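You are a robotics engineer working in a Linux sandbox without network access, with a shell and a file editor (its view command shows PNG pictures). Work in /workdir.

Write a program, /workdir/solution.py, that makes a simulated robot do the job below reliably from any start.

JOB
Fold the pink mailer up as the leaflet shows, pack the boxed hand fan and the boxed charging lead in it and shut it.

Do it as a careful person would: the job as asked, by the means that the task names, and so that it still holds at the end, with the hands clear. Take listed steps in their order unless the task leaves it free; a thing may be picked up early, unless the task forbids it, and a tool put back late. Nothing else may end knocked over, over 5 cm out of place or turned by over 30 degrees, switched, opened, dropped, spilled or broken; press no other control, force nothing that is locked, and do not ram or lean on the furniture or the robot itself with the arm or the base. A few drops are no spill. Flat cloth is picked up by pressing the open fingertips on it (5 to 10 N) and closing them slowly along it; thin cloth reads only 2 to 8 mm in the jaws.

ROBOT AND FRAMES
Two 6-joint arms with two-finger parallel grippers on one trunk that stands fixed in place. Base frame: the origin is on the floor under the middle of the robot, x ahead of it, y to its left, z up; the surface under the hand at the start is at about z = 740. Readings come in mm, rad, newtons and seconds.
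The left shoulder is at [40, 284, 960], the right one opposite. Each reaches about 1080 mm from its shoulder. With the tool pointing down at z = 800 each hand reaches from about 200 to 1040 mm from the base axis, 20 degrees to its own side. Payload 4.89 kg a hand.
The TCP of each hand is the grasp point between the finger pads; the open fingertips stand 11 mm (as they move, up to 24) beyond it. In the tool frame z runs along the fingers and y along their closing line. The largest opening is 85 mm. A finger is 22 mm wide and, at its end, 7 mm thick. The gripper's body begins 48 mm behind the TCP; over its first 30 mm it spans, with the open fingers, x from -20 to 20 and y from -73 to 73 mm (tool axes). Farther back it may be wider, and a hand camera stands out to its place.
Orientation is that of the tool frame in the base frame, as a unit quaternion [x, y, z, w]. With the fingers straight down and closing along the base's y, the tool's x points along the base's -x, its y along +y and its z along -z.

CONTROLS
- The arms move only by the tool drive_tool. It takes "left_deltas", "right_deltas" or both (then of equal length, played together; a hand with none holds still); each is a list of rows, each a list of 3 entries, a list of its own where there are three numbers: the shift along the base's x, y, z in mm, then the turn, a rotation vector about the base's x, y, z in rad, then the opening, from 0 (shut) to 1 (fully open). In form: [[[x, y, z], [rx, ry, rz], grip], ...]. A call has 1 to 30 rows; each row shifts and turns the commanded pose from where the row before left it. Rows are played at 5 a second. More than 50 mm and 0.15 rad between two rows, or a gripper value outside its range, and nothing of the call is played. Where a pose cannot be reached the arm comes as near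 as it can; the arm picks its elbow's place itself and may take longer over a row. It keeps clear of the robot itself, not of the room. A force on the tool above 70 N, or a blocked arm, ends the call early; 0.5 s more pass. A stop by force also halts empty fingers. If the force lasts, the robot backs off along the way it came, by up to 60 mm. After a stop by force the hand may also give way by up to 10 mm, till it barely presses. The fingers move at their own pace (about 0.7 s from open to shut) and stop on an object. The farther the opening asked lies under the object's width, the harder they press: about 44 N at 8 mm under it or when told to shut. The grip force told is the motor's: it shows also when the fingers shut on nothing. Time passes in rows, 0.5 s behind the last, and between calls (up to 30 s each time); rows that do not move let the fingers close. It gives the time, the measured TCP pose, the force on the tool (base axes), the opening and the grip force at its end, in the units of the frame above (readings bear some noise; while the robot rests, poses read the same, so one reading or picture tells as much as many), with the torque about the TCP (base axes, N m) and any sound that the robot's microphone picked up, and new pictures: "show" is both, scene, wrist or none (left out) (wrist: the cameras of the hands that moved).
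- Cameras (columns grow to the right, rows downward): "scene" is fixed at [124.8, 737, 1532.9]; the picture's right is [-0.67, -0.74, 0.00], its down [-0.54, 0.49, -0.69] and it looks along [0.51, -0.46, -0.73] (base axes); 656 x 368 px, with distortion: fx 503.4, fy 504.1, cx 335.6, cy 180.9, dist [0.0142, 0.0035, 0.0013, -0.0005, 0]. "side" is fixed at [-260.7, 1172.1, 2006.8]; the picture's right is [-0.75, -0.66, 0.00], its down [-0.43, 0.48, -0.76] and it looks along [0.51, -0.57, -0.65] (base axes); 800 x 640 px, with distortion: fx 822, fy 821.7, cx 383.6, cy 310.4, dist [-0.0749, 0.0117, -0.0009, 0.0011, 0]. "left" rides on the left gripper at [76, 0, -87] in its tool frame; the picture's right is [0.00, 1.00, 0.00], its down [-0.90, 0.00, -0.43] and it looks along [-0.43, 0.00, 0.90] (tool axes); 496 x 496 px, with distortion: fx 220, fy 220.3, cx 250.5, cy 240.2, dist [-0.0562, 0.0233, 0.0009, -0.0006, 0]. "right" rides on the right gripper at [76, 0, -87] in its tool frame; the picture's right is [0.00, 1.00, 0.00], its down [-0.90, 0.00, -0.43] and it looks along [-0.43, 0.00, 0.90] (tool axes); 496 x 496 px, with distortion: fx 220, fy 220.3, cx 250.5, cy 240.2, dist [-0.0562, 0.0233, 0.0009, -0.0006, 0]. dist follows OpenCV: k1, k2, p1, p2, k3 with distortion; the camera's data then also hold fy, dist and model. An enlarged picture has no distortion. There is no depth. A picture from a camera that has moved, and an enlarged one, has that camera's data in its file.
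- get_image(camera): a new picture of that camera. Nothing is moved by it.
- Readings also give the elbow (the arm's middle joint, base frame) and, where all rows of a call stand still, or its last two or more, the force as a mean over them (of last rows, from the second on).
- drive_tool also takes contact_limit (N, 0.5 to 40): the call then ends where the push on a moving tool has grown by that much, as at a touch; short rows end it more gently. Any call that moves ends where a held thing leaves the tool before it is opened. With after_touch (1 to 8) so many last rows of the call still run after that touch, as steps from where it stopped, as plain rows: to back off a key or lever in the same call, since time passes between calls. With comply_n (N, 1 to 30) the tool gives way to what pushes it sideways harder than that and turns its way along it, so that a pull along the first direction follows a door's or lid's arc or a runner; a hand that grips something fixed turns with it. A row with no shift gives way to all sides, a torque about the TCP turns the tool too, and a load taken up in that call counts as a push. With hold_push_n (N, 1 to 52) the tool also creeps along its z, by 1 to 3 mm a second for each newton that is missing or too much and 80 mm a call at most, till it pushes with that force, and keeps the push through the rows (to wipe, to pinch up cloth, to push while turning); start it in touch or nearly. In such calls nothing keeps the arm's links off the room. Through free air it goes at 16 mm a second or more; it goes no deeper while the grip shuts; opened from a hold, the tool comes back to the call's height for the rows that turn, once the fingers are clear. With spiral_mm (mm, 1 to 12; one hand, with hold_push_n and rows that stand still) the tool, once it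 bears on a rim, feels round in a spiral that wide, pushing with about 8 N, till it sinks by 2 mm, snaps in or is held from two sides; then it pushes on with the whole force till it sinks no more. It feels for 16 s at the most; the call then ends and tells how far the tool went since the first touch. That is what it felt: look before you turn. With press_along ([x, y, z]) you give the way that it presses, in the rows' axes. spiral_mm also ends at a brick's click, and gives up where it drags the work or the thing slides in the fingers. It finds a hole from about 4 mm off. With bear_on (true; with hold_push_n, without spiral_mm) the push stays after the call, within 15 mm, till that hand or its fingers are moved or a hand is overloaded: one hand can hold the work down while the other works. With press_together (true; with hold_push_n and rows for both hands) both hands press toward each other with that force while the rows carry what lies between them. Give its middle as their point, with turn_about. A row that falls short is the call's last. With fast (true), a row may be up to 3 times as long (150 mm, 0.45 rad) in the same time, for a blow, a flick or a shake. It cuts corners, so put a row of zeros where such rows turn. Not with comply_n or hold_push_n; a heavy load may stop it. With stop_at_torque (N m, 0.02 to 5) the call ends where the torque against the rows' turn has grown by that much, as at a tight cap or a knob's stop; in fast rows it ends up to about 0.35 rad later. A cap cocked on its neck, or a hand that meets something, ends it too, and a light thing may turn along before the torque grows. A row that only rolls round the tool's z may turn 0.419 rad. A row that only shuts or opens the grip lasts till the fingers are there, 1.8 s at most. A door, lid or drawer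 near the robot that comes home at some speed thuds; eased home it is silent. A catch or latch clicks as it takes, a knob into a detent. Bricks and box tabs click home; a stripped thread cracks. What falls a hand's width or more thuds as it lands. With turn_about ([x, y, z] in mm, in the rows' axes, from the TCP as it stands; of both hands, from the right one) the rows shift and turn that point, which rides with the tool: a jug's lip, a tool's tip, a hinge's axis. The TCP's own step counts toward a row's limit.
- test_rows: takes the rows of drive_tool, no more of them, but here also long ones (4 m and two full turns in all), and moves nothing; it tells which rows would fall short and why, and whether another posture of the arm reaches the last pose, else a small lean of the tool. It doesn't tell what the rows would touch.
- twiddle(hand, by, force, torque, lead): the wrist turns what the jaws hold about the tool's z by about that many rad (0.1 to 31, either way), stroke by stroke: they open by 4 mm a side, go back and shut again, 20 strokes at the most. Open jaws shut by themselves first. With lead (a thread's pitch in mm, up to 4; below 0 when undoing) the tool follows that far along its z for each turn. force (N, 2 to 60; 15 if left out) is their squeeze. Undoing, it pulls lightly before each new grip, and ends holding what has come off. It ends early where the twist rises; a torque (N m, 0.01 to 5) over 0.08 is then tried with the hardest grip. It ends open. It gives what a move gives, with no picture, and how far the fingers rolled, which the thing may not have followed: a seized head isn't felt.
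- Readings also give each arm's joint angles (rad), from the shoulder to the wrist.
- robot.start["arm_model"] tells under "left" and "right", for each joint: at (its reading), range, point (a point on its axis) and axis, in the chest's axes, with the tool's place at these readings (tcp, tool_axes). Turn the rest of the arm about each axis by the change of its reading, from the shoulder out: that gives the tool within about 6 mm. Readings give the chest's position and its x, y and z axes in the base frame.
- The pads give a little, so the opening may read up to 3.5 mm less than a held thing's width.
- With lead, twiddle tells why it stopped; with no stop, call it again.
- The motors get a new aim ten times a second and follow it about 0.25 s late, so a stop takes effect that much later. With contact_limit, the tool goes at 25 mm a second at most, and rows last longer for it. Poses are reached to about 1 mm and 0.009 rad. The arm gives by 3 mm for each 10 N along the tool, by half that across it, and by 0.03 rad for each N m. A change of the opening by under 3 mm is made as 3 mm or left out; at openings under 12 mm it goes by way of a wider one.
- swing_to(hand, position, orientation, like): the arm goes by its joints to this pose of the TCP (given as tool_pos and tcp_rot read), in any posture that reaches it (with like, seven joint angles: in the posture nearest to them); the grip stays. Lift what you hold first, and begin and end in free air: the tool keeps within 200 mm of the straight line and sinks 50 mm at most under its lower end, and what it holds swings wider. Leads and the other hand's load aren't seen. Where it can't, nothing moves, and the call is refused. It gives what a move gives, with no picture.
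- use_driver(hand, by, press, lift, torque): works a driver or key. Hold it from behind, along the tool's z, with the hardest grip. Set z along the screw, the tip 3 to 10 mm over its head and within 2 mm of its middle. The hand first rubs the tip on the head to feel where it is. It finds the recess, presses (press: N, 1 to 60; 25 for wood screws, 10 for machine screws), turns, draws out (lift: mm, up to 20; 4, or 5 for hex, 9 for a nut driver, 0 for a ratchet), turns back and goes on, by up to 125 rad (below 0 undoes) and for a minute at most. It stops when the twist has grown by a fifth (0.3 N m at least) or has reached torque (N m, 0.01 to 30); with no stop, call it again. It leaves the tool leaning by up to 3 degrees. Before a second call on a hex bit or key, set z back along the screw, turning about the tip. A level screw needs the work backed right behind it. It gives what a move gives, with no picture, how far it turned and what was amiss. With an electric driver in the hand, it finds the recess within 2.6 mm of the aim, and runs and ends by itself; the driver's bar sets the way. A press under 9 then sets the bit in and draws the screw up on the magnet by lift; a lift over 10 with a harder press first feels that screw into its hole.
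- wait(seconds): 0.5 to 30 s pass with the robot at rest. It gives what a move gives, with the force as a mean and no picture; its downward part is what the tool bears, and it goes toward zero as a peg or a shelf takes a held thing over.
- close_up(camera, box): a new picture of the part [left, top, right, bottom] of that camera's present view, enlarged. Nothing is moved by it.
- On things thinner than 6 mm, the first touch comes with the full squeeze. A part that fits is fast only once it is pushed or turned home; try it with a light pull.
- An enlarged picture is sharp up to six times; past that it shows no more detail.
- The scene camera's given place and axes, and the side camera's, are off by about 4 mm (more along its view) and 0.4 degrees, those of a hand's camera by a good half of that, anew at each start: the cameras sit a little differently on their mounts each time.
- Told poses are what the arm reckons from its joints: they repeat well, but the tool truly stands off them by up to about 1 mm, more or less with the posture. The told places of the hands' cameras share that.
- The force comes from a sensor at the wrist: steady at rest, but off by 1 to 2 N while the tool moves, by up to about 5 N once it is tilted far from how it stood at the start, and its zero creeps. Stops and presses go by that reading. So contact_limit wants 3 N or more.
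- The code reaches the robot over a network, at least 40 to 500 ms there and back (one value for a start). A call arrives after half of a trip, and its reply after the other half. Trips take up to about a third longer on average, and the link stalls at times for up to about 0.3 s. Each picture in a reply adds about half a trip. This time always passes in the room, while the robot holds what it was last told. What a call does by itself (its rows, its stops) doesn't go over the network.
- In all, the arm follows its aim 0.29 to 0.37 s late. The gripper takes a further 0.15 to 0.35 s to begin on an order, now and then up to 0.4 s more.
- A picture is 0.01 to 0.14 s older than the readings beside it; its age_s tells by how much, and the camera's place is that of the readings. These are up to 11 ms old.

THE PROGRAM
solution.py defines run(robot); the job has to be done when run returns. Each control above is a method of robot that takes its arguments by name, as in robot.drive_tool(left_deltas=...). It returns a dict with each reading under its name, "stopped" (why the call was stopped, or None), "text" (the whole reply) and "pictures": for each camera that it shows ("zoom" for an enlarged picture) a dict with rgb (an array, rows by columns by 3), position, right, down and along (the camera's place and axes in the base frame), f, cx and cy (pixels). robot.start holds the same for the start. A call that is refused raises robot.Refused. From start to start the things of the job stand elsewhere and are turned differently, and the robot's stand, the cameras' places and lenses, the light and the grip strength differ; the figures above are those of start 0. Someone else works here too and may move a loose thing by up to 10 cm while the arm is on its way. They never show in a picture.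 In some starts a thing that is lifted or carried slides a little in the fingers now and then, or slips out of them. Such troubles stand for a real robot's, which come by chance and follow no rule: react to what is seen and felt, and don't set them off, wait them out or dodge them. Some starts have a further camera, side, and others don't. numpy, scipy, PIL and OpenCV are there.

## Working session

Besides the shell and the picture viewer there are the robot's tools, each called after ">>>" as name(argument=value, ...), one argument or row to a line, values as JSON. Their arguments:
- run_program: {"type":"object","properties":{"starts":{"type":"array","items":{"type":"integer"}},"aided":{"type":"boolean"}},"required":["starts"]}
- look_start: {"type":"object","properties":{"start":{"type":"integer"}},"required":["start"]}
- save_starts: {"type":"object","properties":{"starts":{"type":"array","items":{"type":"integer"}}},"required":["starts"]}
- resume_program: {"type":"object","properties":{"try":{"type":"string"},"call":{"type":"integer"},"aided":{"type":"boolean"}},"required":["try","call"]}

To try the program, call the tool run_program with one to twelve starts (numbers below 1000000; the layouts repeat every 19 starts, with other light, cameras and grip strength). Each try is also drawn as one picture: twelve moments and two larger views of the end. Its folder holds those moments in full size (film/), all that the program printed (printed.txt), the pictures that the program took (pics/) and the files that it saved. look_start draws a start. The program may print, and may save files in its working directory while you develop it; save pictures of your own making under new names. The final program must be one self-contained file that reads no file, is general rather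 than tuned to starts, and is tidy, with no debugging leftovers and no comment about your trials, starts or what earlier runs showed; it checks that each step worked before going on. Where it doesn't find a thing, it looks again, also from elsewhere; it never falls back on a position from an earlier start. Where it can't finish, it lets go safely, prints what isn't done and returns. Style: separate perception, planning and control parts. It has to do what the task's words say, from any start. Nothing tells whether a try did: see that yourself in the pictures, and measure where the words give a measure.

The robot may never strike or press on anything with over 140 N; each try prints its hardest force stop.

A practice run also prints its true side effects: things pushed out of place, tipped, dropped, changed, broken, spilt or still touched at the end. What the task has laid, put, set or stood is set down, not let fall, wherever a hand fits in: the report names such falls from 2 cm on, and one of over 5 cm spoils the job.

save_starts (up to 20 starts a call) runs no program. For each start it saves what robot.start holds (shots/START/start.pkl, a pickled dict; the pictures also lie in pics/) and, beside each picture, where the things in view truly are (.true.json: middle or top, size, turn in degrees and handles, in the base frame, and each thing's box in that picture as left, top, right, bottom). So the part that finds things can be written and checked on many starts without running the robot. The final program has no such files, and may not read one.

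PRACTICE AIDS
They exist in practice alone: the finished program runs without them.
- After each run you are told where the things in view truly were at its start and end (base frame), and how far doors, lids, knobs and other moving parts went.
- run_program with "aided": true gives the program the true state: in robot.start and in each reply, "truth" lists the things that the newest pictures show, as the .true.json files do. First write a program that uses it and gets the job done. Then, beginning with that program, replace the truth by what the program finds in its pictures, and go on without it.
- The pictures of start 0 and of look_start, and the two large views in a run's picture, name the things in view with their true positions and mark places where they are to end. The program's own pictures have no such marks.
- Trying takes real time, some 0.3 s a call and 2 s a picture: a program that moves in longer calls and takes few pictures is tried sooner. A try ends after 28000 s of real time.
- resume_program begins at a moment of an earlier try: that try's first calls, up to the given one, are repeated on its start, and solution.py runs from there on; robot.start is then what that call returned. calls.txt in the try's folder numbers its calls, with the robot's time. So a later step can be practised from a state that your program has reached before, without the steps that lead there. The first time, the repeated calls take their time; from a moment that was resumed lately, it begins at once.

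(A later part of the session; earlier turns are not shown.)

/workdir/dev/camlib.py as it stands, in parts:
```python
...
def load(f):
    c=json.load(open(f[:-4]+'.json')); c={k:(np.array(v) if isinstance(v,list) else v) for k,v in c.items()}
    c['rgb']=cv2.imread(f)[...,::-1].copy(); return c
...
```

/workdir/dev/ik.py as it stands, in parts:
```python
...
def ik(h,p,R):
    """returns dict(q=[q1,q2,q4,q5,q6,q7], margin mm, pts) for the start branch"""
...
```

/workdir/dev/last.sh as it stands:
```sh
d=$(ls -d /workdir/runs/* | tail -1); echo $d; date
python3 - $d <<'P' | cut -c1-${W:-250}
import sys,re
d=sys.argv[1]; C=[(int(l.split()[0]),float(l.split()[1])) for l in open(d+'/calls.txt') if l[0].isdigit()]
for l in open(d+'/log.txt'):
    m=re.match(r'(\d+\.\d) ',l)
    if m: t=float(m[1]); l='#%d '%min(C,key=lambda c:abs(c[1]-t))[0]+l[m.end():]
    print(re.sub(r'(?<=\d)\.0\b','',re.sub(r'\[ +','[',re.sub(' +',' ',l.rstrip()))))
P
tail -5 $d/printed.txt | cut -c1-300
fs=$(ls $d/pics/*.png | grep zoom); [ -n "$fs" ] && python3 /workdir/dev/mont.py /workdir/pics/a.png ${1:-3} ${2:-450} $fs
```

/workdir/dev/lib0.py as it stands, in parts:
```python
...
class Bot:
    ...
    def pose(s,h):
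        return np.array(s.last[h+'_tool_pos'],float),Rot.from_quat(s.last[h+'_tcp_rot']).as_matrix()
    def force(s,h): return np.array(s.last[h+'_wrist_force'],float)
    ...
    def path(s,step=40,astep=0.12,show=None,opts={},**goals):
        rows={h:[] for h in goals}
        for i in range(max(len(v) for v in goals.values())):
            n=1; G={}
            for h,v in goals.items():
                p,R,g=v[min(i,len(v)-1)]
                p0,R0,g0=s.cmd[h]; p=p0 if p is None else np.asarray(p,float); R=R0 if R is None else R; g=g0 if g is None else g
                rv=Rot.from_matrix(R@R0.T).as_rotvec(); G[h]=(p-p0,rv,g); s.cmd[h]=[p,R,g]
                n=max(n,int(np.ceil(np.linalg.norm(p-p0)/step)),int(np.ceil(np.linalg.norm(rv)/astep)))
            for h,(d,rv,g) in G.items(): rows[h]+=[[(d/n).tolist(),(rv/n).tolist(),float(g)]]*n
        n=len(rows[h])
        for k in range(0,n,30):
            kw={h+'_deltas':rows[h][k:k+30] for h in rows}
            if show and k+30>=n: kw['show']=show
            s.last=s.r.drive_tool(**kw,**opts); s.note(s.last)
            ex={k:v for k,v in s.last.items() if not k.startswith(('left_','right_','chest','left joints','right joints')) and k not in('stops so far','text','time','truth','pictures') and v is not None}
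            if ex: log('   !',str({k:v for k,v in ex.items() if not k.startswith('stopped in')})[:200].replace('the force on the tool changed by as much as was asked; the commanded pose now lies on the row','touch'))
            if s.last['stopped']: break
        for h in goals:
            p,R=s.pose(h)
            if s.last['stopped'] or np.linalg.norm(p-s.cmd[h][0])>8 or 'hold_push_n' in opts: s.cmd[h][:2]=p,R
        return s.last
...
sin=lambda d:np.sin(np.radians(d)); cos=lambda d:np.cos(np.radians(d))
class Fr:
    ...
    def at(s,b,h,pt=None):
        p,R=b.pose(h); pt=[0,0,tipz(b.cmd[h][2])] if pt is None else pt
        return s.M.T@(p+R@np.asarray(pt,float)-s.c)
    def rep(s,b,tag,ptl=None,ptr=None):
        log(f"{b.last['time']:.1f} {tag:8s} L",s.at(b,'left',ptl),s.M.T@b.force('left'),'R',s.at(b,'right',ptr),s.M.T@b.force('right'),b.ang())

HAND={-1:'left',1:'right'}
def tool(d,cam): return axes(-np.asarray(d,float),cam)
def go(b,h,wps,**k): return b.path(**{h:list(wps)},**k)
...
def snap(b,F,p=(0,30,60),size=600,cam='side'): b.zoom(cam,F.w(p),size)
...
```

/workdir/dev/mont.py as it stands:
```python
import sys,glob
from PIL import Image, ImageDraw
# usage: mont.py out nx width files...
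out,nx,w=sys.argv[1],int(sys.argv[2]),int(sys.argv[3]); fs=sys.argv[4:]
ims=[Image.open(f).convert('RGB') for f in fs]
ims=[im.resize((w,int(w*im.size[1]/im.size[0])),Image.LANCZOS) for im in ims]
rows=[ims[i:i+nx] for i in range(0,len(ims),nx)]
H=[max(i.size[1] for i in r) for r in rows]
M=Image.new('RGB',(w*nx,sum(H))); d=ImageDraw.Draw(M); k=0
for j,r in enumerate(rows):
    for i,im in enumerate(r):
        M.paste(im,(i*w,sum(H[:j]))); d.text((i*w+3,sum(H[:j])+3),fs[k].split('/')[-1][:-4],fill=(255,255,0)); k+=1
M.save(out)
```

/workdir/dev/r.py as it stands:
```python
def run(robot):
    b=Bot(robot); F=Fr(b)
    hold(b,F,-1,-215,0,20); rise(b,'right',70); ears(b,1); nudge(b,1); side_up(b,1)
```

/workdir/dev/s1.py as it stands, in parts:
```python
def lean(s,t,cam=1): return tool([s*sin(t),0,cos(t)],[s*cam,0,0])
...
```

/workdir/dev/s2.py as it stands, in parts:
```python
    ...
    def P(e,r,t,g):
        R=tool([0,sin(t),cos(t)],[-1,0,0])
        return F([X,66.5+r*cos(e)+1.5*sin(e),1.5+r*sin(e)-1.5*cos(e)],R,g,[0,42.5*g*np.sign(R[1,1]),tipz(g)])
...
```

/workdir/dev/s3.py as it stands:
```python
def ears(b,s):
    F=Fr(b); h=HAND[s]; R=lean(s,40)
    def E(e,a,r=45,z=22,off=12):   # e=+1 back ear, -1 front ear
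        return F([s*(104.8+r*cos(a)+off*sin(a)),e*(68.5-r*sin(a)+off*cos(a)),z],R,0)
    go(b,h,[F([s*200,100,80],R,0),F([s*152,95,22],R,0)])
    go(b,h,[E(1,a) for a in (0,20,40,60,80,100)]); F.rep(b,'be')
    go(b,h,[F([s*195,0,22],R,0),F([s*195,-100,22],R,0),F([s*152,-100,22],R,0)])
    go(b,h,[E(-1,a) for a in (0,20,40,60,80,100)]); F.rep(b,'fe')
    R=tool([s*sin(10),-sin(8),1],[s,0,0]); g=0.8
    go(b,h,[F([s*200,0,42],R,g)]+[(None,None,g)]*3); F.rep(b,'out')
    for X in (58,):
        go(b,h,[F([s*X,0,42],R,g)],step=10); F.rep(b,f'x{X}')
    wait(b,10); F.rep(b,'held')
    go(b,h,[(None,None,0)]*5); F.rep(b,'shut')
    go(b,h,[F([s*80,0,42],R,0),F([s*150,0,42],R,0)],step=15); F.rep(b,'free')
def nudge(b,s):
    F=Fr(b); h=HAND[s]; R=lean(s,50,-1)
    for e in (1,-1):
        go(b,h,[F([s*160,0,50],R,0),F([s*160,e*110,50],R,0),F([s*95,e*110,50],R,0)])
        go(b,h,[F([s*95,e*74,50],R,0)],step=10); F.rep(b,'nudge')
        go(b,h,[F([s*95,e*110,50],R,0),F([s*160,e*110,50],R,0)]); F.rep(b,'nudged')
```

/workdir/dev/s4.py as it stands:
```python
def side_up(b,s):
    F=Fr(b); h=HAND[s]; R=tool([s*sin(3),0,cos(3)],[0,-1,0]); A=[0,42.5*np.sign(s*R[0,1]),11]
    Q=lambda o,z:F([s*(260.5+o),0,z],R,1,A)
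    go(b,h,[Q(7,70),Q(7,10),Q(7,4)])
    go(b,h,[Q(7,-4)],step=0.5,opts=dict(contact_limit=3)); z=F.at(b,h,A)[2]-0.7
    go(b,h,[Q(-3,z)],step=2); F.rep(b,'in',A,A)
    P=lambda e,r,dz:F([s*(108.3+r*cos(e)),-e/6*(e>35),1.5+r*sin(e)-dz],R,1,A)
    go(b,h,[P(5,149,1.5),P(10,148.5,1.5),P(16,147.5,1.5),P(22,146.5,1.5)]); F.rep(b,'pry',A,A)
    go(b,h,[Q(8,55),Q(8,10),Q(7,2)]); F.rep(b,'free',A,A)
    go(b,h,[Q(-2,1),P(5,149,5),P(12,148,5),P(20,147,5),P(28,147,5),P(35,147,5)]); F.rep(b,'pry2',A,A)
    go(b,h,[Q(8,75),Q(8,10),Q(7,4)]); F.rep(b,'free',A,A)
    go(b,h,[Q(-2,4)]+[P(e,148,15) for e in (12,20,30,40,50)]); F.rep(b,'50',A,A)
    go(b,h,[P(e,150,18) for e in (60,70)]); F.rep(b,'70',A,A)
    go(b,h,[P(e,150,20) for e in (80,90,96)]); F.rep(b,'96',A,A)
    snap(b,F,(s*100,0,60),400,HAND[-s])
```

```bash
cd /workdir/dev; cat > fake.py <<'E'
"""kinematic dry run: joint limits, reach, hand-hand and hand-table clearance"""
import numpy as np, pickle, json, glob, sys, inspect
from scipy.spatial.transform import Rotation as Rot
from scipy.spatial import cKDTree
from ik import ik
def tipz(g): return 11+np.sqrt(57.5**2-(37-42.5*(1-g))**2)-44
def slab(x,y,z,d=8):
    G=np.meshgrid(*[np.linspace(a,b,max(2,int(abs(b-a)/d)+1)) for a,b in (x,y,z)]); return np.stack([g.ravel() for g in G],1)
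_c={}
def cloud(g):
    k=round(g,1)
    if k not in _c:
        t=tipz(k); h=42.5*k; P=[]
        for s in (1,-1):
            P+=[slab((-11,11),(s*h,s*(h+7)),(t,t-37)),slab((-11,11),(s*h,s*(h+13)),(t-6,t-40)),slab((-14,14),(s*(h+5),s*(h+30)),(t-44,t-54)),slab((-19,19),(s*20,s*(59+8*k)),(t-85,t-95))]
        a=np.linspace(0,6.28,20)
        for z in np.arange(-78,-200,-12): P.append(np.stack([38*np.cos(a),38*np.sin(a),0*a+z],1))
        P+=[slab((37,94),(-20,20),(-75,-120)),slab((-55,-37),(-20,20),(-80,-125))]
        _c[k]=np.vstack(P)
    return _c[k]
def segd(a,b,c,d):
    t=np.linspace(0,1,12)[:,None]; return np.linalg.norm((a+t*(b-a))[:,None]-(c+t*(d-c))[None],axis=2).min()
class Fake:
    class Refused(Exception): pass
    def __init__(s,n,pose=None,hands=None):
        s.start=pickle.load(open(f'/workdir/shots/{n}/start.pkl','rb')); T={}
        for f in glob.glob(f'/workdir/shots/{n}/pics/*.true.json'):
            for t in json.load(open(f))['things']: T[t['name']]=t
        if pose: T['pink mailer']['centre'][:2]=pose[:2]; T['pink mailer']['yaw']=pose[2]
        s.T=T; s.start['truth']=list(T.values()); s.t=0; s.n=0; s.seen=set()
        s.H={h:[np.array(s.start[h+'_tool_pos']),Rot.from_quat(s.start[h+'_tcp_rot']).as_matrix(),1.] for h in ('left','right')}
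    def reply(s,stop=None):
        o=dict(stopped=stop,text='',time=s.t,truth=list(s.T.values()),pictures={}); s.n+=1
        for h,(p,R,g) in s.H.items():
            q=ik(h,p,R)['q']
            o.update({h+'_tool_pos':p.tolist(),h+'_tcp_rot':Rot.from_matrix(R).as_quat().tolist(),h+'_wrist_force':[0,0,0],h+'_moment':[0,0,0],h+'_finger_gap':85*g,h+'_gripper_force':0,h+'_joint angles':[q[0],q[1],0,*q[2:]]})
        return o
    def warn(s,kind,msg):
        st=[f'{f.function}:{f.lineno}' for f in inspect.stack() if 'solution' in f.filename and f.function not in('path','go','move','play','_play')][:2]
        if (kind,*st) not in s.seen: s.seen.add((kind,*st)); print('WARN',st,kind,msg)
    def check(s):
        C={};K={}
        for h,(p,R,g) in s.H.items():
            o=K[h]=ik(h,p,R); q=o['q']; C[h]=cloud(g)@R.T+p
            if o['margin']<8: s.warn(h+' reach',round(o['margin']))
            if o['sing']<0.3: s.warn(h+' singular',round(o['sing'],2))
            if abs(q[5])>2.95: s.warn(h+' roll',q[5].round(2))
            if q[2]>2.75 or not -1.05<q[3]<4.65: s.warn(h+' elbow/wrist',q.round(2))
            if min(x[2] for x in o['pts'][2:])<740+75: s.warn(h+' wrist low',np.round(o['pts'][2:]).tolist())
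            if C[h][:,2].min()<735: s.warn(h+' table',C[h][:,2].min().round())
        d=cKDTree(C['left']).query(C['right'])[0].min()
        if d<14: s.warn('hands',round(d))
        L,Rr=[K[h]['pts'][1:]+[s.H[h][0]-100*s.H[h][1][:,2]] for h in ('left','right')]
        d=min(segd(L[i],L[i+1],Rr[j],Rr[j+1]) for i in range(4) for j in range(4))
        if d<125: s.warn('arms',round(d))
    def drive_tool(s,left_deltas=None,right_deltas=None,show=None,**k):
        rows={h:r for h,r in (('left',left_deltas),('right',right_deltas)) if r}
        n=len(next(iter(rows.values()))); assert 1<=n<=30
        for i in range(n):
            for h,r in rows.items():
                d,rv,g=r[i]; assert np.linalg.norm(d)<=50.01 and np.linalg.norm(rv)<=0.1501 and 0<=g<=1
                s.H[h]=[s.H[h][0]+d,Rot.from_rotvec(rv).as_matrix()@s.H[h][1],g]
            s.t+=0.2; s.check()
            if 'contact_limit' in k and any((cloud(s.H[h][2])@s.H[h][1].T+s.H[h][0])[:,2].min()<740 for h in rows): return s.reply('touch')
        s.t+=0.8; return s.reply()
    def wait(s,seconds): s.t+=seconds; return s.reply()
    def get_image(s,camera): o=s.reply(); o['pictures']={camera:s.start['pictures'][camera]}; return o
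    def close_up(s,camera,box): return s.reply()
if __name__=='__main__':
    import os; os.chdir('/tmp'); sys.path.insert(0,'/workdir'); import solution
    r=Fake(int(sys.argv[1]),[float(x) for x in sys.argv[2:5]] or None); solution.run(r); print('dry run ok: t',round(r.t),'calls',r.n)
E
python3 - <<'E'
s=open('lib0.py').read()
s=s.replace("            if s.last['stopped']: break\n","            if any('out of reach' in k or 'leant' in k for k in ex) or 'blocked' in str(s.last['stopped']): raise RuntimeError('fault')\n            if s.last['stopped']: break\n")
open('lib0.py','w').write(s)
s=open('s3.py').read()
s=s.replace("R=lean(s,40)","R=lean(s,48)").replace("F([s*200,100,80],R,0),F([s*152,95,22],R,0)","F([s*215,0,50],R,0),F([s*200,100,30],R,0),F([s*152,100,22],R,0)")
s=s.replace("R=lean(s,50,-1)","R=lean(s,48)")
open('s3.py','w').write(s)
E
cat lib0.py s1.py s2.py s3.py s4.py r.py > ../solution.py; python3 fake.py 5 609 190 -89
```

```text
dry run ok: t 70 calls 29
```

```bash
cd /workdir; ls runs/021_start5/film; sed -n '65,72p' runs/021_start5/calls.txt; python3 dev/mont.py pics/a.png 2 640 runs/021_start5/film/0[12]_*.png
```

```text
00_193s.png
01_206s.png
02_206s.png
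03_216s.png
04_231s.png
05_244s.png
06_244s.png
07_259s.png
08_273s.png
09_288s.png
10_288s.png
11_291s.png
65 197.7 s drive_tool
66 199.6 s drive_tool
67 201.6 s drive_tool
68 203.5 s drive_tool
69 205.5 s drive_tool
70 208.0 s drive_tool
71 210.0 s drive_tool
72 212.5 s drive_tool
```

View /workdir/pics/a.png

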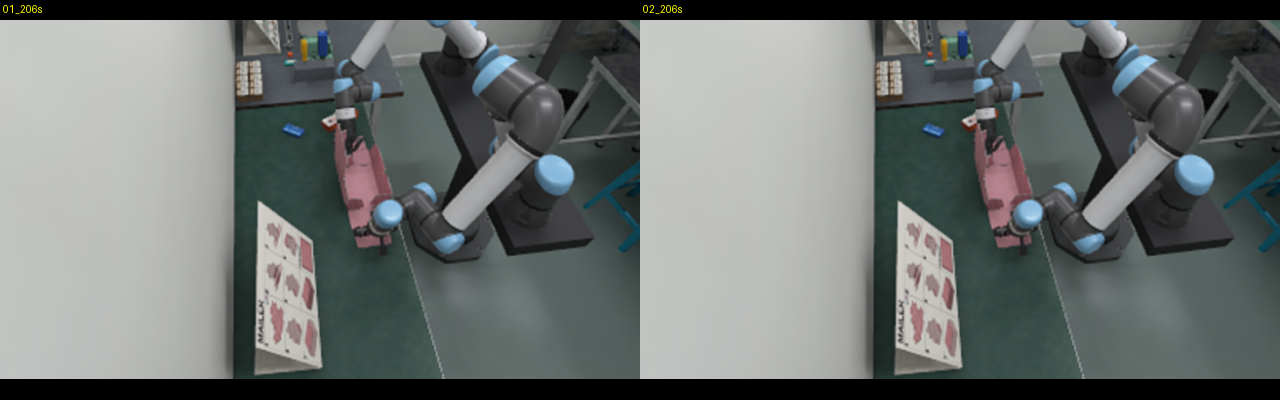

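```bash
cd /workdir/dev; cat > s3.py <<'E'
def ears(b,s):
    F=Fr(b); h=HAND[s]; R=lean(s,35)
    def W(e,X,Y,g,z=25): return F([s*X,e*Y,z],R,g,[0,42.5*g*e*np.sign(R[1,1]),tipz(g)])
    go(b,h,[F([s*215,0,50],R,1),W(1,200,85,1),W(1,155,85,1)])
    go(b,h,[W(1,155,68,1),W(1,153,55,.75),W(1,148,42,.55),W(1,138,32,.4),W(1,125,26,.3),W(1,110,22,.3)],step=10); F.rep(b,'be')
    go(b,h,[W(1,190,5,0),W(-1,200,100,0),W(-1,152,100,0)])
    go(b,h,[W(-1,152,68,0),W(-1,148,42,0),W(-1,138,30,0),W(-1,125,24,0),W(-1,110,22,0)]); F.rep(b,'fe')
    go(b,h,[W(-1,190,5,0),F([s*160,-10,130],R,0),F([s*40,-10,130],R,0)]); F.rep(b,'look')
    go(b,h,[F([s*200,-10,130],R,0)])
    R=tool([s*sin(10),-sin(8),1],[s,0,0]); g=0.8
    go(b,h,[F([s*200,0,42],R,g)]+[(None,None,g)]*3)
    go(b,h,[F([s*58,0,42],R,g)],step=10); F.rep(b,'swept')
    wait(b,10)
    go(b,h,[(None,None,0)]*5); F.rep(b,'shut')
    go(b,h,[F([s*58,-10,110],R,0)]); F.rep(b,'free')
def nudge(b,s):
    F=Fr(b); h=HAND[s]; R=lean(s,45)
    go(b,h,[F([s*190,-10,110],R,0),F([s*190,0,50],R,0)])
    for e in (1,-1):
        R=tool([s*sin(35),e*sin(25),cos(40)],[s,0,0])
        go(b,h,[F([s*190,e*115,50],R,0),F([s*95,e*115,50],R,0)])
        go(b,h,[F([s*95,e*73,50],R,0)],step=10); F.rep(b,'nudge')
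        go(b,h,[F([s*95,e*115,50],R,0)]); F.rep(b,'nudged')
        go(b,h,[F([s*95,e*73,50],R,0)],step=10); wait(b,8); F.rep(b,'nudge')
        go(b,h,[F([s*95,e*115,50],R,0)],step=5); F.rep(b,'nudged')
        go(b,h,[F([s*190,e*115,50],R,0)])
E
cat lib0.py s1.py s2.py s3.py s4.py r.py > ../solution.py; python3 fake.py 5 609 190 -89
```

```text
dry run ok: t 103 calls 40
```

>>> resume_program(
  try="019_start5",
  call=64,
  aided=true,
)

```text
start 5: the program ran to its end; ended at 302 s after 40 calls; force stops 0; side effects: mailer left inner is still touched; picture: runs/022_start5/film.png
truly, at the start (base frame, mm): pink mailer middle [672.0, 166.0, 741.0], turned -92.0 degrees; boxed hand fan middle [630.0, -183.0, 758.0], turned 29.0 degrees; pink mailer inside top [676.0, 166.0, 743.0], turned -92.0 degrees; boxed charging lead middle [839.0, -143.0, 749.0], turned -35.0 degrees; pink mailer left front ear middle [574.0, 305.0, 741.0], turned to -0.0 degrees (shut 90.0, open 0.0); pink mailer left outer wall middle [677.0, 312.0, 741.0], turned to -0.0 degrees (shut 90.0, open 0.0); pink mailer left wall top middle [678.0, 353.0, 741.0], turned to 0.0 degrees (shut 90.0, open 0.0); pink mailer left inner wall middle [680.0, 393.0, 741.0], turned to 0.0 degrees (shut 90.0, open 0.0); electric cross screwdriver middle [663.0, -521.0, 899.0], turned 0.0 degrees; pink mailer right inner wall middle [664.0, -61.0, 741.0], turned to 0.0 degrees (shut 90.0, open 0.0); cross screwdriver middle [748.0, -521.0, 841.0], turned 0.0 degrees; pink mailer right wall top middle [665.0, -21.0, 741.0], turned to 0.0 degrees (shut 90.0, open 0.0); pink mailer front wall middle [568.0, 170.0, 741.0], turned to 0.0 degrees (shut 90.0, open 0.0); way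 bar (green end pushed in: it drives in; red: o middle [663.0, -526.0, 848.0], slid to 5.0 (shut -5.0, open 5.0); pink mailer left back ear middle [779.0, 298.0, 741.0], turned to 0.0 degrees (shut 90.0, open 0.0); pink mailer right outer wall middle [667.0, 20.0, 741.0], turned to -0.0 degrees (shut 90.0, open 0.0)
truly, at the end (base frame, mm): pink mailer middle [610.0, 190.0, 742.0], turned -89.0 degrees; boxed hand fan middle [630.0, -183.0, 758.0], turned 29.0 degrees; pink mailer inside top [614.0, 190.0, 743.0], turned -89.0 degrees; boxed charging lead middle [839.0, -143.0, 749.0], turned -35.0 degrees; pink mailer left inner wall middle [607.0, 417.0, 741.0], turned to 0.8 degrees (shut 90.0, open 0.0); pink mailer left wall top middle [608.0, 377.0, 741.0], turned to -0.8 degrees (shut 90.0, open 0.0); pink mailer left outer wall middle [608.0, 336.0, 742.0], turned to -0.0 degrees (shut 90.0, open 0.0); pink mailer lid middle [675.0, 191.0, 881.0], turned to 11.3 degrees (shut 90.0, open 0.0); pink mailer right lid wing middle [676.0, 66.0, 881.0], turned to 1.4 degrees (shut 90.0, open 0.0); pink mailer right front ear middle [569.0, 85.0, 782.0], turned to 89.9 degrees (shut 90.0, open 0.0); pink mailer left back ear middle [648.0, 297.0, 780.0], turned to 87.5 degrees (shut 90.0, open 0.0); pink mailer left front ear middle [566.0, 295.0, 782.0], turned to 89.9 degrees (shut 90.0, open 0.0); pink mailer tuck flap middle [660.0, 191.0, 978.0], turned to 7.2 degrees (shut 90.0, open 0.0); pink mailer front wall middle [538.0, 189.0, 778.0], turned to 80.7 degrees (shut 90.0, open 0.0); pink mailer right back ear middle [651.0, 83.0, 780.0], turned to 84.5 degrees (shut 90.0, open 0.0); pink mailer back wall middle [680.0, 191.0, 779.0], turned to 85.4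 degrees (shut 90.0, open 0.0)
truly, parts that move: pink mailer left front ear turns from 90 (shut) to 0 (open) degrees: -0 at the start, -0 to 90 on the way, 89.9 at the end; pink mailer left outer wall turns from 90 (shut) to 0 (open) degrees: -0 at the start, -0.2 to 0.1 on the way, -0 at the end; pink mailer left wall top turns from 90 (shut) to 0 (open) degrees: 0 at the start, -0.8 to 0.2 on the way, -0.8 at the end; pink mailer left inner wall turns from 90 (shut) to 0 (open) degrees: 0 at the start, 0 to 0.9 on the way, 0.8 at the end; pink mailer right inner wall turns from 90 (shut) to 0 (open) degrees: 0 at the start, -0.7 to 15.2 on the way, -0.7 at the end; pink mailer right wall top turns from 90 (shut) to 0 (open) degrees: 0 at the start, -0.6 to 16.9 on the way, 0.7 at the end; pink mailer front wall turns from 90 (shut) to 0 (open) degrees: 0 at the start, 0 to 92 on the way, 80.7 at the end; way bar (green end pushed in: it drives in; red: o slides from -5 (shut) to 5 (open) mm: 5 at the start, 5 to 5 on the way, 5 at the end
```

```bash
cd /workdir; bash dev/last.sh 1 600
```

```text
/workdir/runs/022_start5
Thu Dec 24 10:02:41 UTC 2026
#69 be L [-215.5 -0.2 5.6] [4.1 -6.1 33.9] R [109.3 9.9 24.8] [2.1 -0.2 -0.8] m[609, 190, 742] -89 t0 BW=90 LBE=88 LFE=90 LIW=1 LWT=-1 RBE=99 RFE=-1 RIW=1 RWT=-1
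#71 fe L [-215.5 -0.2 5.5] [4.9 -5.4 34.1] R [109.3 -22. 25.5] [2.2 0.3 0.5] m[609, 190, 742] -89 t0 FW=90 LBE=88 LFE=90 LIW=1 LWT=-1 RBE=49 RFE=98 RIW=1 RWT=-1
#72 look L [-215.5 -0.1 5.5] [4.2 -7.7 36.8] R [39.6 -10.2 130.7] [1.2 0.2 0.1] m[609, 190, 742] -89 t0 BW=84 FW=81 LBE=88 LFE=90 LIW=1 LWT=-1 L=12 RBE=49 RFE=48 TF=7
#75 swept L [-215.6 -0.2 5.7] [4.6 -6. 36.5] R [56.4 -0.4 42.8] [1.5 -0.4 0.2] m[609, 190, 742] -89 t0 BW=73 FW=73 LBE=88 LFE=90 LIW=1 LWT=-1 L=11 RBE=145 RFE=151 RWT=-1
#77 shut L [-215.6 -0.1 5.7] [4.2 -5.5 36.3] R [55.3 0.9 35.8] [0.3 -0.9 -0.3] m[609, 190, 742] -89 t0 BW=71 FW=74 LBE=88 LFE=90 LIW=1 LWT=-1 L=11 RBE=85 RFE=90 RWT=-1
#78 free L [-215.6 -0.1 5.7] [3.6 -4.8 35.8] R [56.5 -10.3 110.6] [0.3 -0.6 -0.5] m[609, 190, 742] -89 t0 BW=71 FW=74 LBE=88 LFE=90 LIW=1 LWT=-1 L=11 RBE=85 RFE=90
#81 nudge L [-215.6 0. 5.6] [2. -6. 36.] R [93.4 73.7 50.7] [-1.5 4.5 -0.3] m[609, 190, 742] -89 t0 BW=92 LBE=88 LFE=90 LIW=1 LWT=-1 L=11 RBE=85 RFE=90 RLW=2 RWT=-1
#82 nudged L [-215.6 0. 5.6] [1.5 -5.9 35.8] R [93.5 114.1 49.9] [0.1 0.2 0.1] m[609, 190, 742] -89 t0 BW=86 LBE=88 LFE=90 LIW=1 LWT=-1 L=11 RBE=85 RLW=2 RWT=-1
#84 nudge L [-215.7 0.1 5.6] [1.5 -5.3 35.9] R [92.8 72.9 49.9] [0. 2.3 0.3] m[608, 190, 742] -90 t0 BW=92 LBE=88 LFE=90 LIW=1 LWT=-1 L=11 RBE=85 RFE=90 RLW=2 RWT=-1
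#85 nudged L [-215.7 0.1 5.6] [1.6 -5.5 35.8] R [93. 115. 49.9] [0.6 -0.2 0.3] m[608, 190, 742] -90 t0 BW=86 LBE=88 LFE=90 LIW=1 LWT=-1 L=11 RBE=85 RLW=2 RWT=-1
#88 nudge L [-215.9 0.5 5.5] [1. -4.5 34.8] R [93.4 -74.5 50.1] [1.8 -7.2 1.4] m[609, 190, 742] -89 t0 FW=92 LBE=88 LFE=90 LIW=1 LWT=-1 RBE=85 RFE=90 RLW=2 RWT=-1
#89 nudged L [-215.9 0.5 5.5] [1. -4.4 35.2] R [93.3 -114.4 50.5] [0.6 -0.6 -0.7] m[609, 190, 742] -89 t0 FW=81 LBE=88 LFE=90 LIW=1 LWT=-1 RBE=85 RFE=90 RWT=-1
#91 nudge L [-215.9 0.7 5.5] [1.3 -4.1 35.3] R [93.7 -73.5 50.1] [0.6 -3.4 0.3] m[610, 190, 742] -89 t0 FW=92 LBE=88 LFE=90 LIW=1 LWT=-1 RBE=85 RFE=90 RLW=1
#92 nudged L [-215.9 0.7 5.5] [1.4 -3.9 35.1] R [93.6 -115.2 50.2] [0.7 -0.5 -0.2] m[610, 190, 742] -89 t0 FW=81 LBE=88 LFE=90 LIW=1 LWT=-1 RBE=85 RFE=90
 ! {'stopped': "stopped in row 11 (right hand): touch's line, as far along as the tool got"}
#96 in L [-215.5 -42.7 5.6] [0.9 -3.6 34.7] R [262.2 -0.1 -0.1] [14.5 0.9 1.8] m[610, 190, 742] -89 t0 LBE=88 LFE=90 LIW=1 LWT=-1 RBE=85 RFE=90 RLW=1
#97 pry L [-215.7 -42.7 5.6] [1.1 -3.7 34.8] R [245.5 -0.1 55.6] [5.5 1.2 0.7] m[610, 190, 742] -89 t0 LBE=88 LFE=90 LIW=1 LWT=-1 RBE=85 RFE=90 RIW=15 RLW=1 ROW=6 RWT=17
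#98 free L [-215.8 -42.8 5.6] [2.9 -2.8 35.2] R [267.6 -0.5 2.1] [0.4 -0.4 0.5] m[610, 190, 742] -89 t0 LBE=88 LFE=90 LIW=1 LWT=-1 RBE=84 RFE=90 RLW=1 RWT=1
#99 pry2 L [-215.8 -42.8 5.6] [2.6 -2.3 35. ] R [228.7 -0.5 80.7] [0.2 -0.4 -0.1] m[610, 190, 742] -89 t0 LBE=88 LFE=90 LIW=1 LWT=-1 RBE=84 RFE=90 RIW=-1 RLW=1 RWT=1
#100 free L [-215.8 -42.8 5.6] [2.7 -2.6 35.2] R [267.8 -1.1 3.8] [0.6 -0.3 0.3] m[610, 190, 742] -89 t0 LBE=88 LFE=90 LIW=1 LWT=-1 RBE=84 RFE=90 RIW=-1 RLW=1 RWT=1
#101 50 L [-215.8 -42.8 5.6] [2.8 -2.1 34.7] R [204. -9.1 99.9] [0.5 -0.7 -0.7] m[610, 190, 742] -89 t0 LBE=88 LFE=90 LIW=1 LWT=-1 RBE=84 RFE=90 RIW=-1 RLW=1 RWT=1
#102 70 L [-215.8 -42.8 5.6] [2.5 -2.7 35.3] R [159.6 -12.5 124.8] [1. -0.5 -0.2] m[610, 190, 742] -89 t0 FW=81 LBE=88 LFE=90 LIW=1 LWT=-1 L=11 RBE=84 RFE=90 RLW=1 RWT=1
#103 96 L [-215.8 -42.8 5.6] [3.3 -2.6 35.1] R [93. -16.7 130.7] [0.4 -0.3 -0.1] m[610, 190, 742] -89 t0 BW=85 FW=81 LBE=88 LFE=90 LIW=1 LWT=-1 L=11 RBE=84 RFE=90 RLW=1 TF=7
```

```bash
cd /workdir/dev; cat > s4.py <<'E'
def pry1(b,F,h,edge,out,cam,links,top):
    out=np.array(out,float); up=np.array([0,0,1.]); edge=np.array(edge,float)
    R=tool(out*sin(3)+up*cos(3),cam); A=[0,42.5*np.sign(R[:,1]@out),11]
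    P=lambda o,z:F(edge+out*o+up*z,R,1,A)
    go(b,h,[P(7,70),P(7,10),P(7,4)])
    go(b,h,[P(7,-4)],step=0.5,opts=dict(contact_limit=3)); z=F.at(b,h,A)[2]-0.7
    go(b,h,[P(-3,z)],step=2); F.rep(b,'in',A,A); o=(F.at(b,h,A)-edge)@out
    def E(t):
        a=t/len(links)*np.arange(1,len(links)+1); L=np.array(links)
        return P(o+L@cos(a)-L.sum()+1.5*sin(t)-3*cos(t),z+0.4+1.5+L@sin(a)-1.5*cos(t)-3*sin(t))
    go(b,h,[E(t) for t in np.linspace(0,top,int(top/9)+1)[1:]]); F.rep(b,'pry',A,A)
    go(b,h,[P(8,sum(links)*sin(top)),P(8,10),P(7,4)]); F.rep(b,'free',A,A)
    return R,A
def side_up(b,s):
    F=Fr(b); h=HAND[s]
    R,A=pry1(b,F,h,[s*260.5,0,0],[s,0,0],[0,-1,0],(6.8,70.4),54)
    P=lambda e,r,dz:F([s*(108.3+r*cos(e)),-e/6*(e>35),1.5+r*sin(e)-dz],R,1,A)
    go(b,h,[P(e,146,15) for e in (8,14,20,30,40,50)]); F.rep(b,'50',A,A)
    go(b,h,[P(e,146,18) for e in (60,70)]); F.rep(b,'70',A,A)
    go(b,h,[P(e,146,20) for e in (80,90,96,104)]); F.rep(b,'104',A,A)
    snap(b,F,(s*100,0,60),400,'scene')
E
cat > r.py <<'E'
def run(robot):
    b=Bot(robot); F=Fr(b); side_up(b,1)
E
cat lib0.py s1.py s2.py s3.py s4.py r.py > ../solution.py; python3 fake.py 5 609 190 -89
```

```text
dry run ok: t 15 calls 9
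```

>>> resume_program(
  try="022_start5",
  call=93,
  aided=true,
)

```text
start 5: the program ran to its end; ended at 300 s after 10 calls; force stops 0; side effects: mailer right inner is still touched; mailer left inner is still touched; picture: runs/023_start5/film.png
truly, at the start (base frame, mm): pink mailer middle [672.0, 166.0, 741.0], turned -92.0 degrees; boxed hand fan middle [630.0, -183.0, 758.0], turned 29.0 degrees; pink mailer inside top [676.0, 166.0, 743.0], turned -92.0 degrees; boxed charging lead middle [839.0, -143.0, 749.0], turned -35.0 degrees; pink mailer left front ear middle [574.0, 305.0, 741.0], turned to -0.0 degrees (shut 90.0, open 0.0); pink mailer left outer wall middle [677.0, 312.0, 741.0], turned to -0.0 degrees (shut 90.0, open 0.0); pink mailer left wall top middle [678.0, 353.0, 741.0], turned to 0.0 degrees (shut 90.0, open 0.0); pink mailer left inner wall middle [680.0, 393.0, 741.0], turned to 0.0 degrees (shut 90.0, open 0.0); electric cross screwdriver middle [663.0, -521.0, 899.0], turned 0.0 degrees; pink mailer right inner wall middle [664.0, -61.0, 741.0], turned to 0.0 degrees (shut 90.0, open 0.0); cross screwdriver middle [748.0, -521.0, 841.0], turned 0.0 degrees; pink mailer right wall top middle [665.0, -21.0, 741.0], turned to 0.0 degrees (shut 90.0, open 0.0); pink mailer front wall middle [568.0, 170.0, 741.0], turned to 0.0 degrees (shut 90.0, open 0.0); way bar (green end pushed in: it drives in; red: o middle [663.0, -526.0, 848.0], slid to 5.0 (shut -5.0, open 5.0); pink mailer left back ear middle [779.0, 298.0, 741.0], turned to 0.0 degrees (shut 90.0, open 0.0); pink mailer right outer wall middle [667.0, 20.0, 741.0], turned to -0.0 degrees (shut 90.0, open 0.0)
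truly, at the end (base frame, mm): pink mailer middle [610.0, 190.0, 742.0], turned -89.0 degrees; boxed hand fan middle [630.0, -183.0, 758.0], turned 29.0 degrees; pink mailer inside top [614.0, 190.0, 743.0], turned -89.0 degrees; boxed charging lead middle [839.0, -143.0, 749.0], turned -35.0 degrees; pink mailer left inner wall middle [607.0, 417.0, 741.0], turned to 0.8 degrees (shut 90.0, open 0.0); pink mailer left wall top middle [607.0, 377.0, 741.0], turned to -0.8 degrees (shut 90.0, open 0.0); pink mailer right inner wall middle [611.0, 105.0, 851.0], turned to 29.7 degrees (shut 90.0, open 0.0); pink mailer left outer wall middle [608.0, 336.0, 742.0], turned to -0.0 degrees (shut 90.0, open 0.0); pink mailer lid middle [680.0, 191.0, 881.0], turned to 11.2 degrees (shut 90.0, open 0.0); pink mailer right wall top middle [612.0, 80.0, 820.0], turned to 14.5 degrees (shut 90.0, open 0.0); pink mailer front wall middle [538.0, 189.0, 778.0], turned to 80.7 degrees (shut 90.0, open 0.0); pink mailer right front ear middle [569.0, 85.0, 782.0], turned to 89.9 degrees (shut 90.0, open 0.0); pink mailer left back ear middle [649.0, 297.0, 781.0], turned to 87.5 degrees (shut 90.0, open 0.0); pink mailer left front ear middle [566.0, 295.0, 782.0], turned to 89.9 degrees (shut 90.0, open 0.0); pink mailer right outer wall middle [612.0, 80.0, 779.0], turned to 87.6 degrees (shut 90.0, open 0.0); pink mailer right lid wing middle [681.0, 66.0, 881.0], turned to 1.4 degrees (shut 90.0, open 0.0)
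truly, parts that move: pink mailer left front ear turns from 90 (shut) to 0 (open) degrees: -0 at the start, -0 to 90 on the way, 89.9 at the end; pink mailer left outer wall turns from 90 (shut) to 0 (open) degrees: -0 at the start, -0.2 to 0.8 on the way, -0 at the end; pink mailer left wall top turns from 90 (shut) to 0 (open) degrees: 0 at the start, -0.8 to 0.2 on the way, -0.8 at the end; pink mailer left inner wall turns from 90 (shut) to 0 (open) degrees: 0 at the start, 0 to 0.9 on the way, 0.8 at the end; pink mailer right inner wall turns from 90 (shut) to 0 (open) degrees: 0 at the start, 0 to 35 on the way, 29.7 at the end; pink mailer right wall top turns from 90 (shut) to 0 (open) degrees: 0 at the start, -0.6 to 17.4 on the way, 14.5 at the end; pink mailer front wall turns from 90 (shut) to 0 (open) degrees: 0 at the start, 0 to 92 on the way, 80.7 at the end; way bar (green end pushed in: it drives in; red: o slides from -5 (shut) to 5 (open) mm: 5 at the start, 5 to 5 on the way, 5 at the end
```

```bash
cd /workdir; bash dev/last.sh 1 600
```

```text
/workdir/runs/023_start5
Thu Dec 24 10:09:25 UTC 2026
 ! {'stopped': "stopped in row 13 (right hand): touch's line, as far along as the tool got"}
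#96 in L [-215.3 -42.7 5.7] [0.9 -3.7 34.8] R [262.2 0.4 -0.2] [14. 0.8 2.4] m[610, 190, 742] -89 t0 LBE=88 LFE=90 LIW=1 LWT=-1 RBE=85 RFE=90 RLW=1
#97 pry L [-215.5 -42.7 5.8] [1. -3.4 34.7] R [233.3 0.2 59.8] [6.7 -0. 4.4] m[610, 190, 742] -89 t0 LBE=88 LFE=90 LIW=1 LWT=-1 RBE=85 RFE=90 RIW=35 RLW=1 RWT=17
#98 free L [-215.5 -42.7 5.7] [2.6 -2.4 35.6] R [267.7 -0.6 4. ] [0.3 -0.7 0.6] m[610, 190, 742] -89 t0 LBE=88 LFE=90 LIW=1 LWT=-1 RBE=85 RFE=90 RIW=11 RLW=1 RWT=2
#99 50 L [-215.5 -42.8 5.7] [2.9 -2.5 35.4] R [202.1 -8.1 99.4] [1.9 -0.2 -0.2] m[610, 190, 743] -89 t1 LBE=88 LFE=90 LIW=1 LOW=1 LWT=-1 RBE=85 RFE=90 RIW=34 RLW=1 ROW=22 RWT=17
#100 70 L [-215.5 -42.8 5.7] [2.8 -2.2 35. ] R [158.9 -12.2 121.3] [2.2 -0.6 1.1] m[610, 190, 742] -89 t0 LBE=88 LFE=90 LIW=1 LWT=-1 L=11 RBE=84 RFE=90 RIW=34 RLW=1 ROW=45 RWT=17
#101 104 L [-215.5 -42.8 5.7] [3.1 -2.7 35.8] R [73.1 -17.7 123.7] [1.2 0.4 1.4] m[610, 190, 742] -89 t0 FW=81 LBE=88 LFE=90 LIW=1 LWT=-1 L=11 RFE=90 RIW=30 RLW=1 ROW=88 RWT=15
```

```bash
cd /workdir/dev; cat >> s4.py <<'E'
def roll(b,s):
    F=Fr(b); h=HAND[s]; Y=-8
    def tl(t): return tool([s*sin(t),-sin(8),cos(t)],[0,-1,0])
    R=tl(3); sg=np.sign(s*R[0,1]); A=[0,42.5*sg,11]
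    P=lambda e,r,dz:F([s*(108.3+r*cos(e)),Y,1.5+r*sin(e)-dz],R,1,A)
    go(b,h,[P(e,148,18) for e in (90,75,60,45)]+[F([s*225,Y,150],R,1,A)]); F.rep(b,'rest')
    def W(o,t,i,tilt,g,d=50):
        th=o+t+i; x=108.3+75*cos(o)+6.8*cos(o+t)+d*cos(th)+1.5*sin(th); z=1.5+75*sin(o)+6.8*sin(o+t)+d*sin(th)-1.5*cos(th)
        return F([s*x,Y,z],tl(tilt),g,[0,-sg*(42.5*g+5),tipz(g)])
    g=0.7
    go(b,h,[F([s*270,Y,150],tl(10),g),F([s*270,Y,80],tl(40),g),W(34,2,11,45,g)]); F.rep(b,'ready')
    for st in (((55,10,25,35,g),(75,15,30,30,g),(88,18,36,30,g)),((91,25,50,30,g),),((91,35,65,25,g),),((91,45,80,12,.6),)):
        go(b,h,[W(*x) for x in st],step=10); F.rep(b,'roll')
    O=lambda g,z:F([s*110.5,Y,z],tl(0),g,[0,sg*42.5*g,tipz(g)])
    for g,z in ((.5,42),(.4,36),(.3,32),(.2,32),(.1,32)):
        go(b,h,[O(g,z)]*3); F.rep(b,f'g{g}')
    snap(b,F,(s*100,0,60),300,'scene')
    go(b,h,[F([s*105,Y,40],tl(0),.6)]*4+[F([s*105,Y,110],tl(0),.6)]); F.rep(b,'done')
    snap(b,F,(s*100,0,60),300,'scene')
E
cat > r.py <<'E'
def run(robot):
    b=Bot(robot); F=Fr(b); roll(b,1)
E
cat lib0.py s1.py s2.py s3.py s4.py r.py > ../solution.py; python3 fake.py 5 609 190 -89
```

```text
dry run ok: t 24 calls 14
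```

>>> resume_program(
  try="023_start5",
  call=101,
  aided=true,
)

```text
start 5: the program ran to its end; ended at 324 s after 15 calls; force stops 0; side effects: mailer left inner is still touched; picture: runs/024_start5/film.png
truly, at the start (base frame, mm): pink mailer middle [672.0, 166.0, 741.0], turned -92.0 degrees; boxed hand fan middle [630.0, -183.0, 758.0], turned 29.0 degrees; pink mailer inside top [676.0, 166.0, 743.0], turned -92.0 degrees; boxed charging lead middle [839.0, -143.0, 749.0], turned -35.0 degrees; pink mailer left front ear middle [574.0, 305.0, 741.0], turned to -0.0 degrees (shut 90.0, open 0.0); pink mailer left outer wall middle [677.0, 312.0, 741.0], turned to -0.0 degrees (shut 90.0, open 0.0); pink mailer left wall top middle [678.0, 353.0, 741.0], turned to 0.0 degrees (shut 90.0, open 0.0); pink mailer left inner wall middle [680.0, 393.0, 741.0], turned to 0.0 degrees (shut 90.0, open 0.0); electric cross screwdriver middle [663.0, -521.0, 899.0], turned 0.0 degrees; pink mailer right inner wall middle [664.0, -61.0, 741.0], turned to 0.0 degrees (shut 90.0, open 0.0); cross screwdriver middle [748.0, -521.0, 841.0], turned 0.0 degrees; pink mailer right wall top middle [665.0, -21.0, 741.0], turned to 0.0 degrees (shut 90.0, open 0.0); pink mailer front wall middle [568.0, 170.0, 741.0], turned to 0.0 degrees (shut 90.0, open 0.0); way bar (green end pushed in: it drives in; red: o middle [663.0, -526.0, 848.0], slid to 5.0 (shut -5.0, open 5.0); pink mailer left back ear middle [779.0, 298.0, 741.0], turned to 0.0 degrees (shut 90.0, open 0.0); pink mailer right outer wall middle [667.0, 20.0, 741.0], turned to -0.0 degrees (shut 90.0, open 0.0)
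truly, at the end (base frame, mm): pink mailer middle [610.0, 190.0, 742.0], turned -89.0 degrees; boxed hand fan middle [630.0, -183.0, 758.0], turned 29.0 degrees; pink mailer inside top [614.0, 190.0, 743.0], turned -89.0 degrees; boxed charging lead middle [839.0, -143.0, 749.0], turned -35.0 degrees; pink mailer left inner wall middle [607.0, 417.0, 741.0], turned to 0.9 degrees (shut 90.0, open 0.0); pink mailer left wall top middle [608.0, 377.0, 741.0], turned to -0.7 degrees (shut 90.0, open 0.0); pink mailer right inner wall middle [612.0, 65.0, 825.0], turned to 66.3 degrees (shut 90.0, open 0.0); pink mailer left outer wall middle [608.0, 336.0, 742.0], turned to -0.2 degrees (shut 90.0, open 0.0); pink mailer right lid wing middle [682.0, 66.0, 881.0], turned to 1.4 degrees (shut 90.0, open 0.0); pink mailer right wall top middle [612.0, 34.0, 803.0], turned to 32.8 degrees (shut 90.0, open 0.0); pink mailer right front ear middle [569.0, 83.0, 782.0], turned to 87.2 degrees (shut 90.0, open 0.0); pink mailer right back ear middle [653.0, 83.0, 781.0], turned to 84.6 degrees (shut 90.0, open 0.0); pink mailer right outer wall middle [612.0, 58.0, 771.0], turned to 50.5 degrees (shut 90.0, open 0.0); pink mailer left back ear middle [650.0, 297.0, 781.0], turned to 87.5 degrees (shut 90.0, open 0.0); pink mailer left front ear middle [566.0, 295.0, 782.0], turned to 89.9 degrees (shut 90.0, open 0.0); pink mailer lid middle [681.0, 191.0, 881.0], turned to 11.1 degrees (shut 90.0, open 0.0)
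truly, parts that move: pink mailer left front ear turns from 90 (shut) to 0 (open) degrees: -0 at the start, -0 to 89.9 on the way, 89.9 at the end; pink mailer left outer wall turns from 90 (shut) to 0 (open) degrees: -0 at the start, -2.2 to 0.8 on the way, -0.2 at the end; pink mailer left wall top turns from 90 (shut) to 0 (open) degrees: 0 at the start, -0.8 to 0.8 on the way, -0.7 at the end; pink mailer left inner wall turns from 90 (shut) to 0 (open) degrees: 0 at the start, 0 to 1.3 on the way, 0.9 at the end; pink mailer right inner wall turns from 90 (shut) to 0 (open) degrees: 0 at the start, 0 to 119.9 on the way, 66.3 at the end; pink mailer right wall top turns from 90 (shut) to 0 (open) degrees: 0 at the start, -0.5 to 63.2 on the way, 32.8 at the end; pink mailer front wall turns from 90 (shut) to 0 (open) degrees: 0 at the start, 0 to 82.5 on the way, 82.5 at the end; way bar (green end pushed in: it drives in; red: o slides from -5 (shut) to 5 (open) mm: 5 at the start, 5 to 5 on the way, 5 at the end
```

```bash
cd /workdir; bash dev/last.sh 2 600
```

```text
/workdir/runs/024_start5
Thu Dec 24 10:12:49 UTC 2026
#102 rest L [-215.8 -0.3 5.5] [2. -2.7 34.5] R [182.7 -8.5 151.9] [0.3 -0.7 -0.5] m[610, 190, 742] -89 t0 LBE=88 LFE=90 LIW=1 LWT=-1 RBE=85 RFE=90 RIW=16 RLW=1 ROW=40 RWT=6
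#103 ready L [-215.8 -0.3 5.5] [2.1 -3. 35.6] R [236.1 -8.2 58.5] [1. -0.4 0. ] m[610, 190, 742] -89 t0 LBE=88 LFE=90 LIW=1 LWT=-1 RBE=85 RFE=90 RIW=16 RLW=1 ROW=40 RWT=6
#104 roll L [-215.8 -0.3 5.5] [2.4 -3. 35.2] R [101.1 -7.2 97.5] [3.3 -0.8 0.3] m[610, 190, 743] -89 t1 LBE=88 LFE=90 LIW=1 LOW=1 LWT=-1 L=11 RBE=95 RFE=94 RIW=32 RLW=1 ROW=91 RWT=17
#105 roll L [-215.8 -0.3 5.5] [2.3 -3. 35.1] R [85.9 -7.4 78.8] [2.8 -1. 1.8] m[610, 190, 742] -89 t0 FW=81 LBE=88 LFE=90 LIW=1 LWT=-1 RBE=101 RFE=98 RIW=37 RLW=1 ROW=92 RWT=38
#106 roll L [-215.8 -0.3 5.5] [2.1 -3.1 35.6] R [85.9 -7.4 59.7] [1.1 0.3 2.5] m[610, 190, 742] -89 t0 FW=81 LBE=88 LFE=90 LIW=1 LWT=-1 RBE=98 RFE=96 RIW=38 RLW=1 ROW=91 RWT=63
#107 roll L [-215.8 -0.3 5.5] [2.1 -2.9 34.9] R [90.9 -7.4 47.1] [0.2 -0.9 2. ] m[610, 190, 742] -89 t0 FW=81 LBE=88 LFE=90 LIW=1 LWT=-1 RBE=91 RFE=94 RIW=66 RLW=1 ROW=90 RWT=63
#108 g0.5 L [-215.8 -0.3 5.5] [2.4 -2.9 34.9] R [89.5 -6.8 42.4] [-0.1 -0.2 1.9] m[610, 190, 742] -89 t0 BW=83 FW=81 LBE=88 LIW=1 LWT=-1 RBE=89 RFE=91 RIW=78 RLW=1 ROW=89 RWT=61
#109 g0.4 L [-215.8 -0.3 5.5] [2. -3.1 34.9] R [93.5 -7.4 35.7] [-1.7 -2.2 1.1] m[610, 190, 742] -89 t0 FW=81 LBE=88 LFE=90 LIW=1 LWT=-1 RBE=89 RFE=89 RIW=91 RLW=1 ROW=89 RWT=59
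#110 g0.3 L [-215.8 -0.3 5.5] [2.2 -3. 35.1] R [97.2 -7. 32.1] [-2.9 -0.6 1.4] m[610, 190, 742] -89 t0 FW=81 LBE=88 LFE=90 LIW=1 RBE=90 RFE=89 RIW=103 RLW=1 ROW=89 RWT=58
#111 g0.2 L [-215.8 -0.3 5.5] [2.3 -3.2 35.1] R [100.8 -7. 31. ] [-5.3 -1.5 0.1] m[610, 190, 743] -89 t0 FW=82 LBE=88 LFE=90 LIW=1 LOW=-2 LWT=1 RBE=90 RFE=90 RIW=111 RLW=1 ROW=90 RWT=58
#112 g0.1 L [-215.8 -0.3 5.5] [2.4 -3. 35.3] R [104.9 -7.1 31.2] [-7.4 0. -0.1] m[610, 190, 744] -89 t0 FW=82 LBE=88 LFE=90 LIW=1 LOW=-2 LWT=1 RBE=90 RFE=90 RIW=120 RLW=1 ROW=90 RWT=60
#115 done L [-215.8 -0.3 5.5] [2. -2.3 34.1] R [105.4 -7.3 109.2] [0.3 -0.4 -0.5] m[610, 190, 742] -89 t0 LBE=88 LFE=90 LIW=1 LWT=-1 L=11 RBE=85 RFE=87 RIW=66 RLW=1 ROW=50 RWT=33
```

View /workdir/pics/a.png

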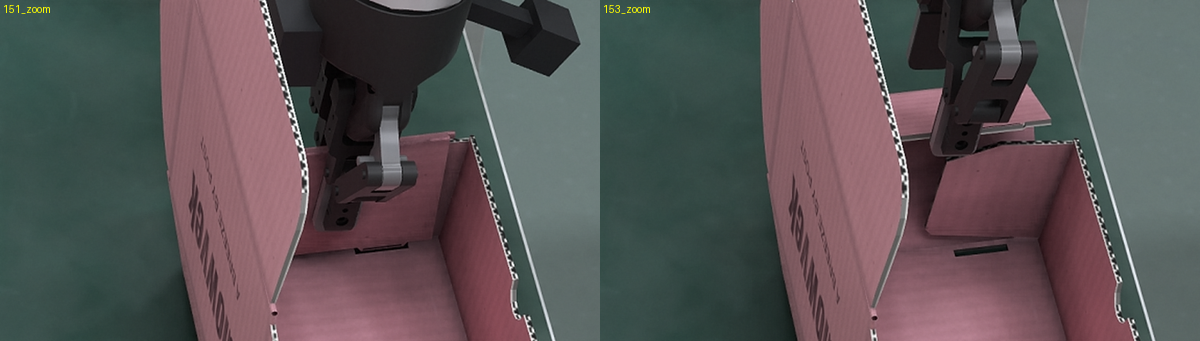

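```bash
cd /workdir/dev; cat > r.py <<'E'
def run(robot):
    b=Bot(robot); F=Fr(b); s=1; h='right'; Y=-4
    R=tool([0,-sin(6),1],[0,-1,0]); sg=np.sign(s*R[0,1])
    O=lambda g,z:F([s*111,Y,z],R,g,[0,sg*42.5*g,tipz(g)])
    for g,z in ((.14,31),(.14,22),(.14,16),(.14,12),(.14,9),(.14,7),(.14,5)):
        go(b,h,[O(g,z)]*3); F.rep(b,f'g{g} {z} {b.last["right_finger_gap"]} {b.last["right_gripper_force"]}')
        if b.force(h)[2]>30: break
    snap(b,F,(s*100,0,60),300,'scene')
    go(b,h,[(None,None,0)]*4); F.rep(b,f'sq {b.last["right_finger_gap"]}')
    go(b,h,[(None,None,.5)]*4); F.rep(b,'open')
    go(b,h,[F([s*105,Y,110],R,.5)]); F.rep(b,'done')
    snap(b,F,(s*100,0,60),300,'scene')
E
cat lib0.py s1.py s2.py s3.py s4.py r.py > ../solution.py
```

```text
(no output)
```

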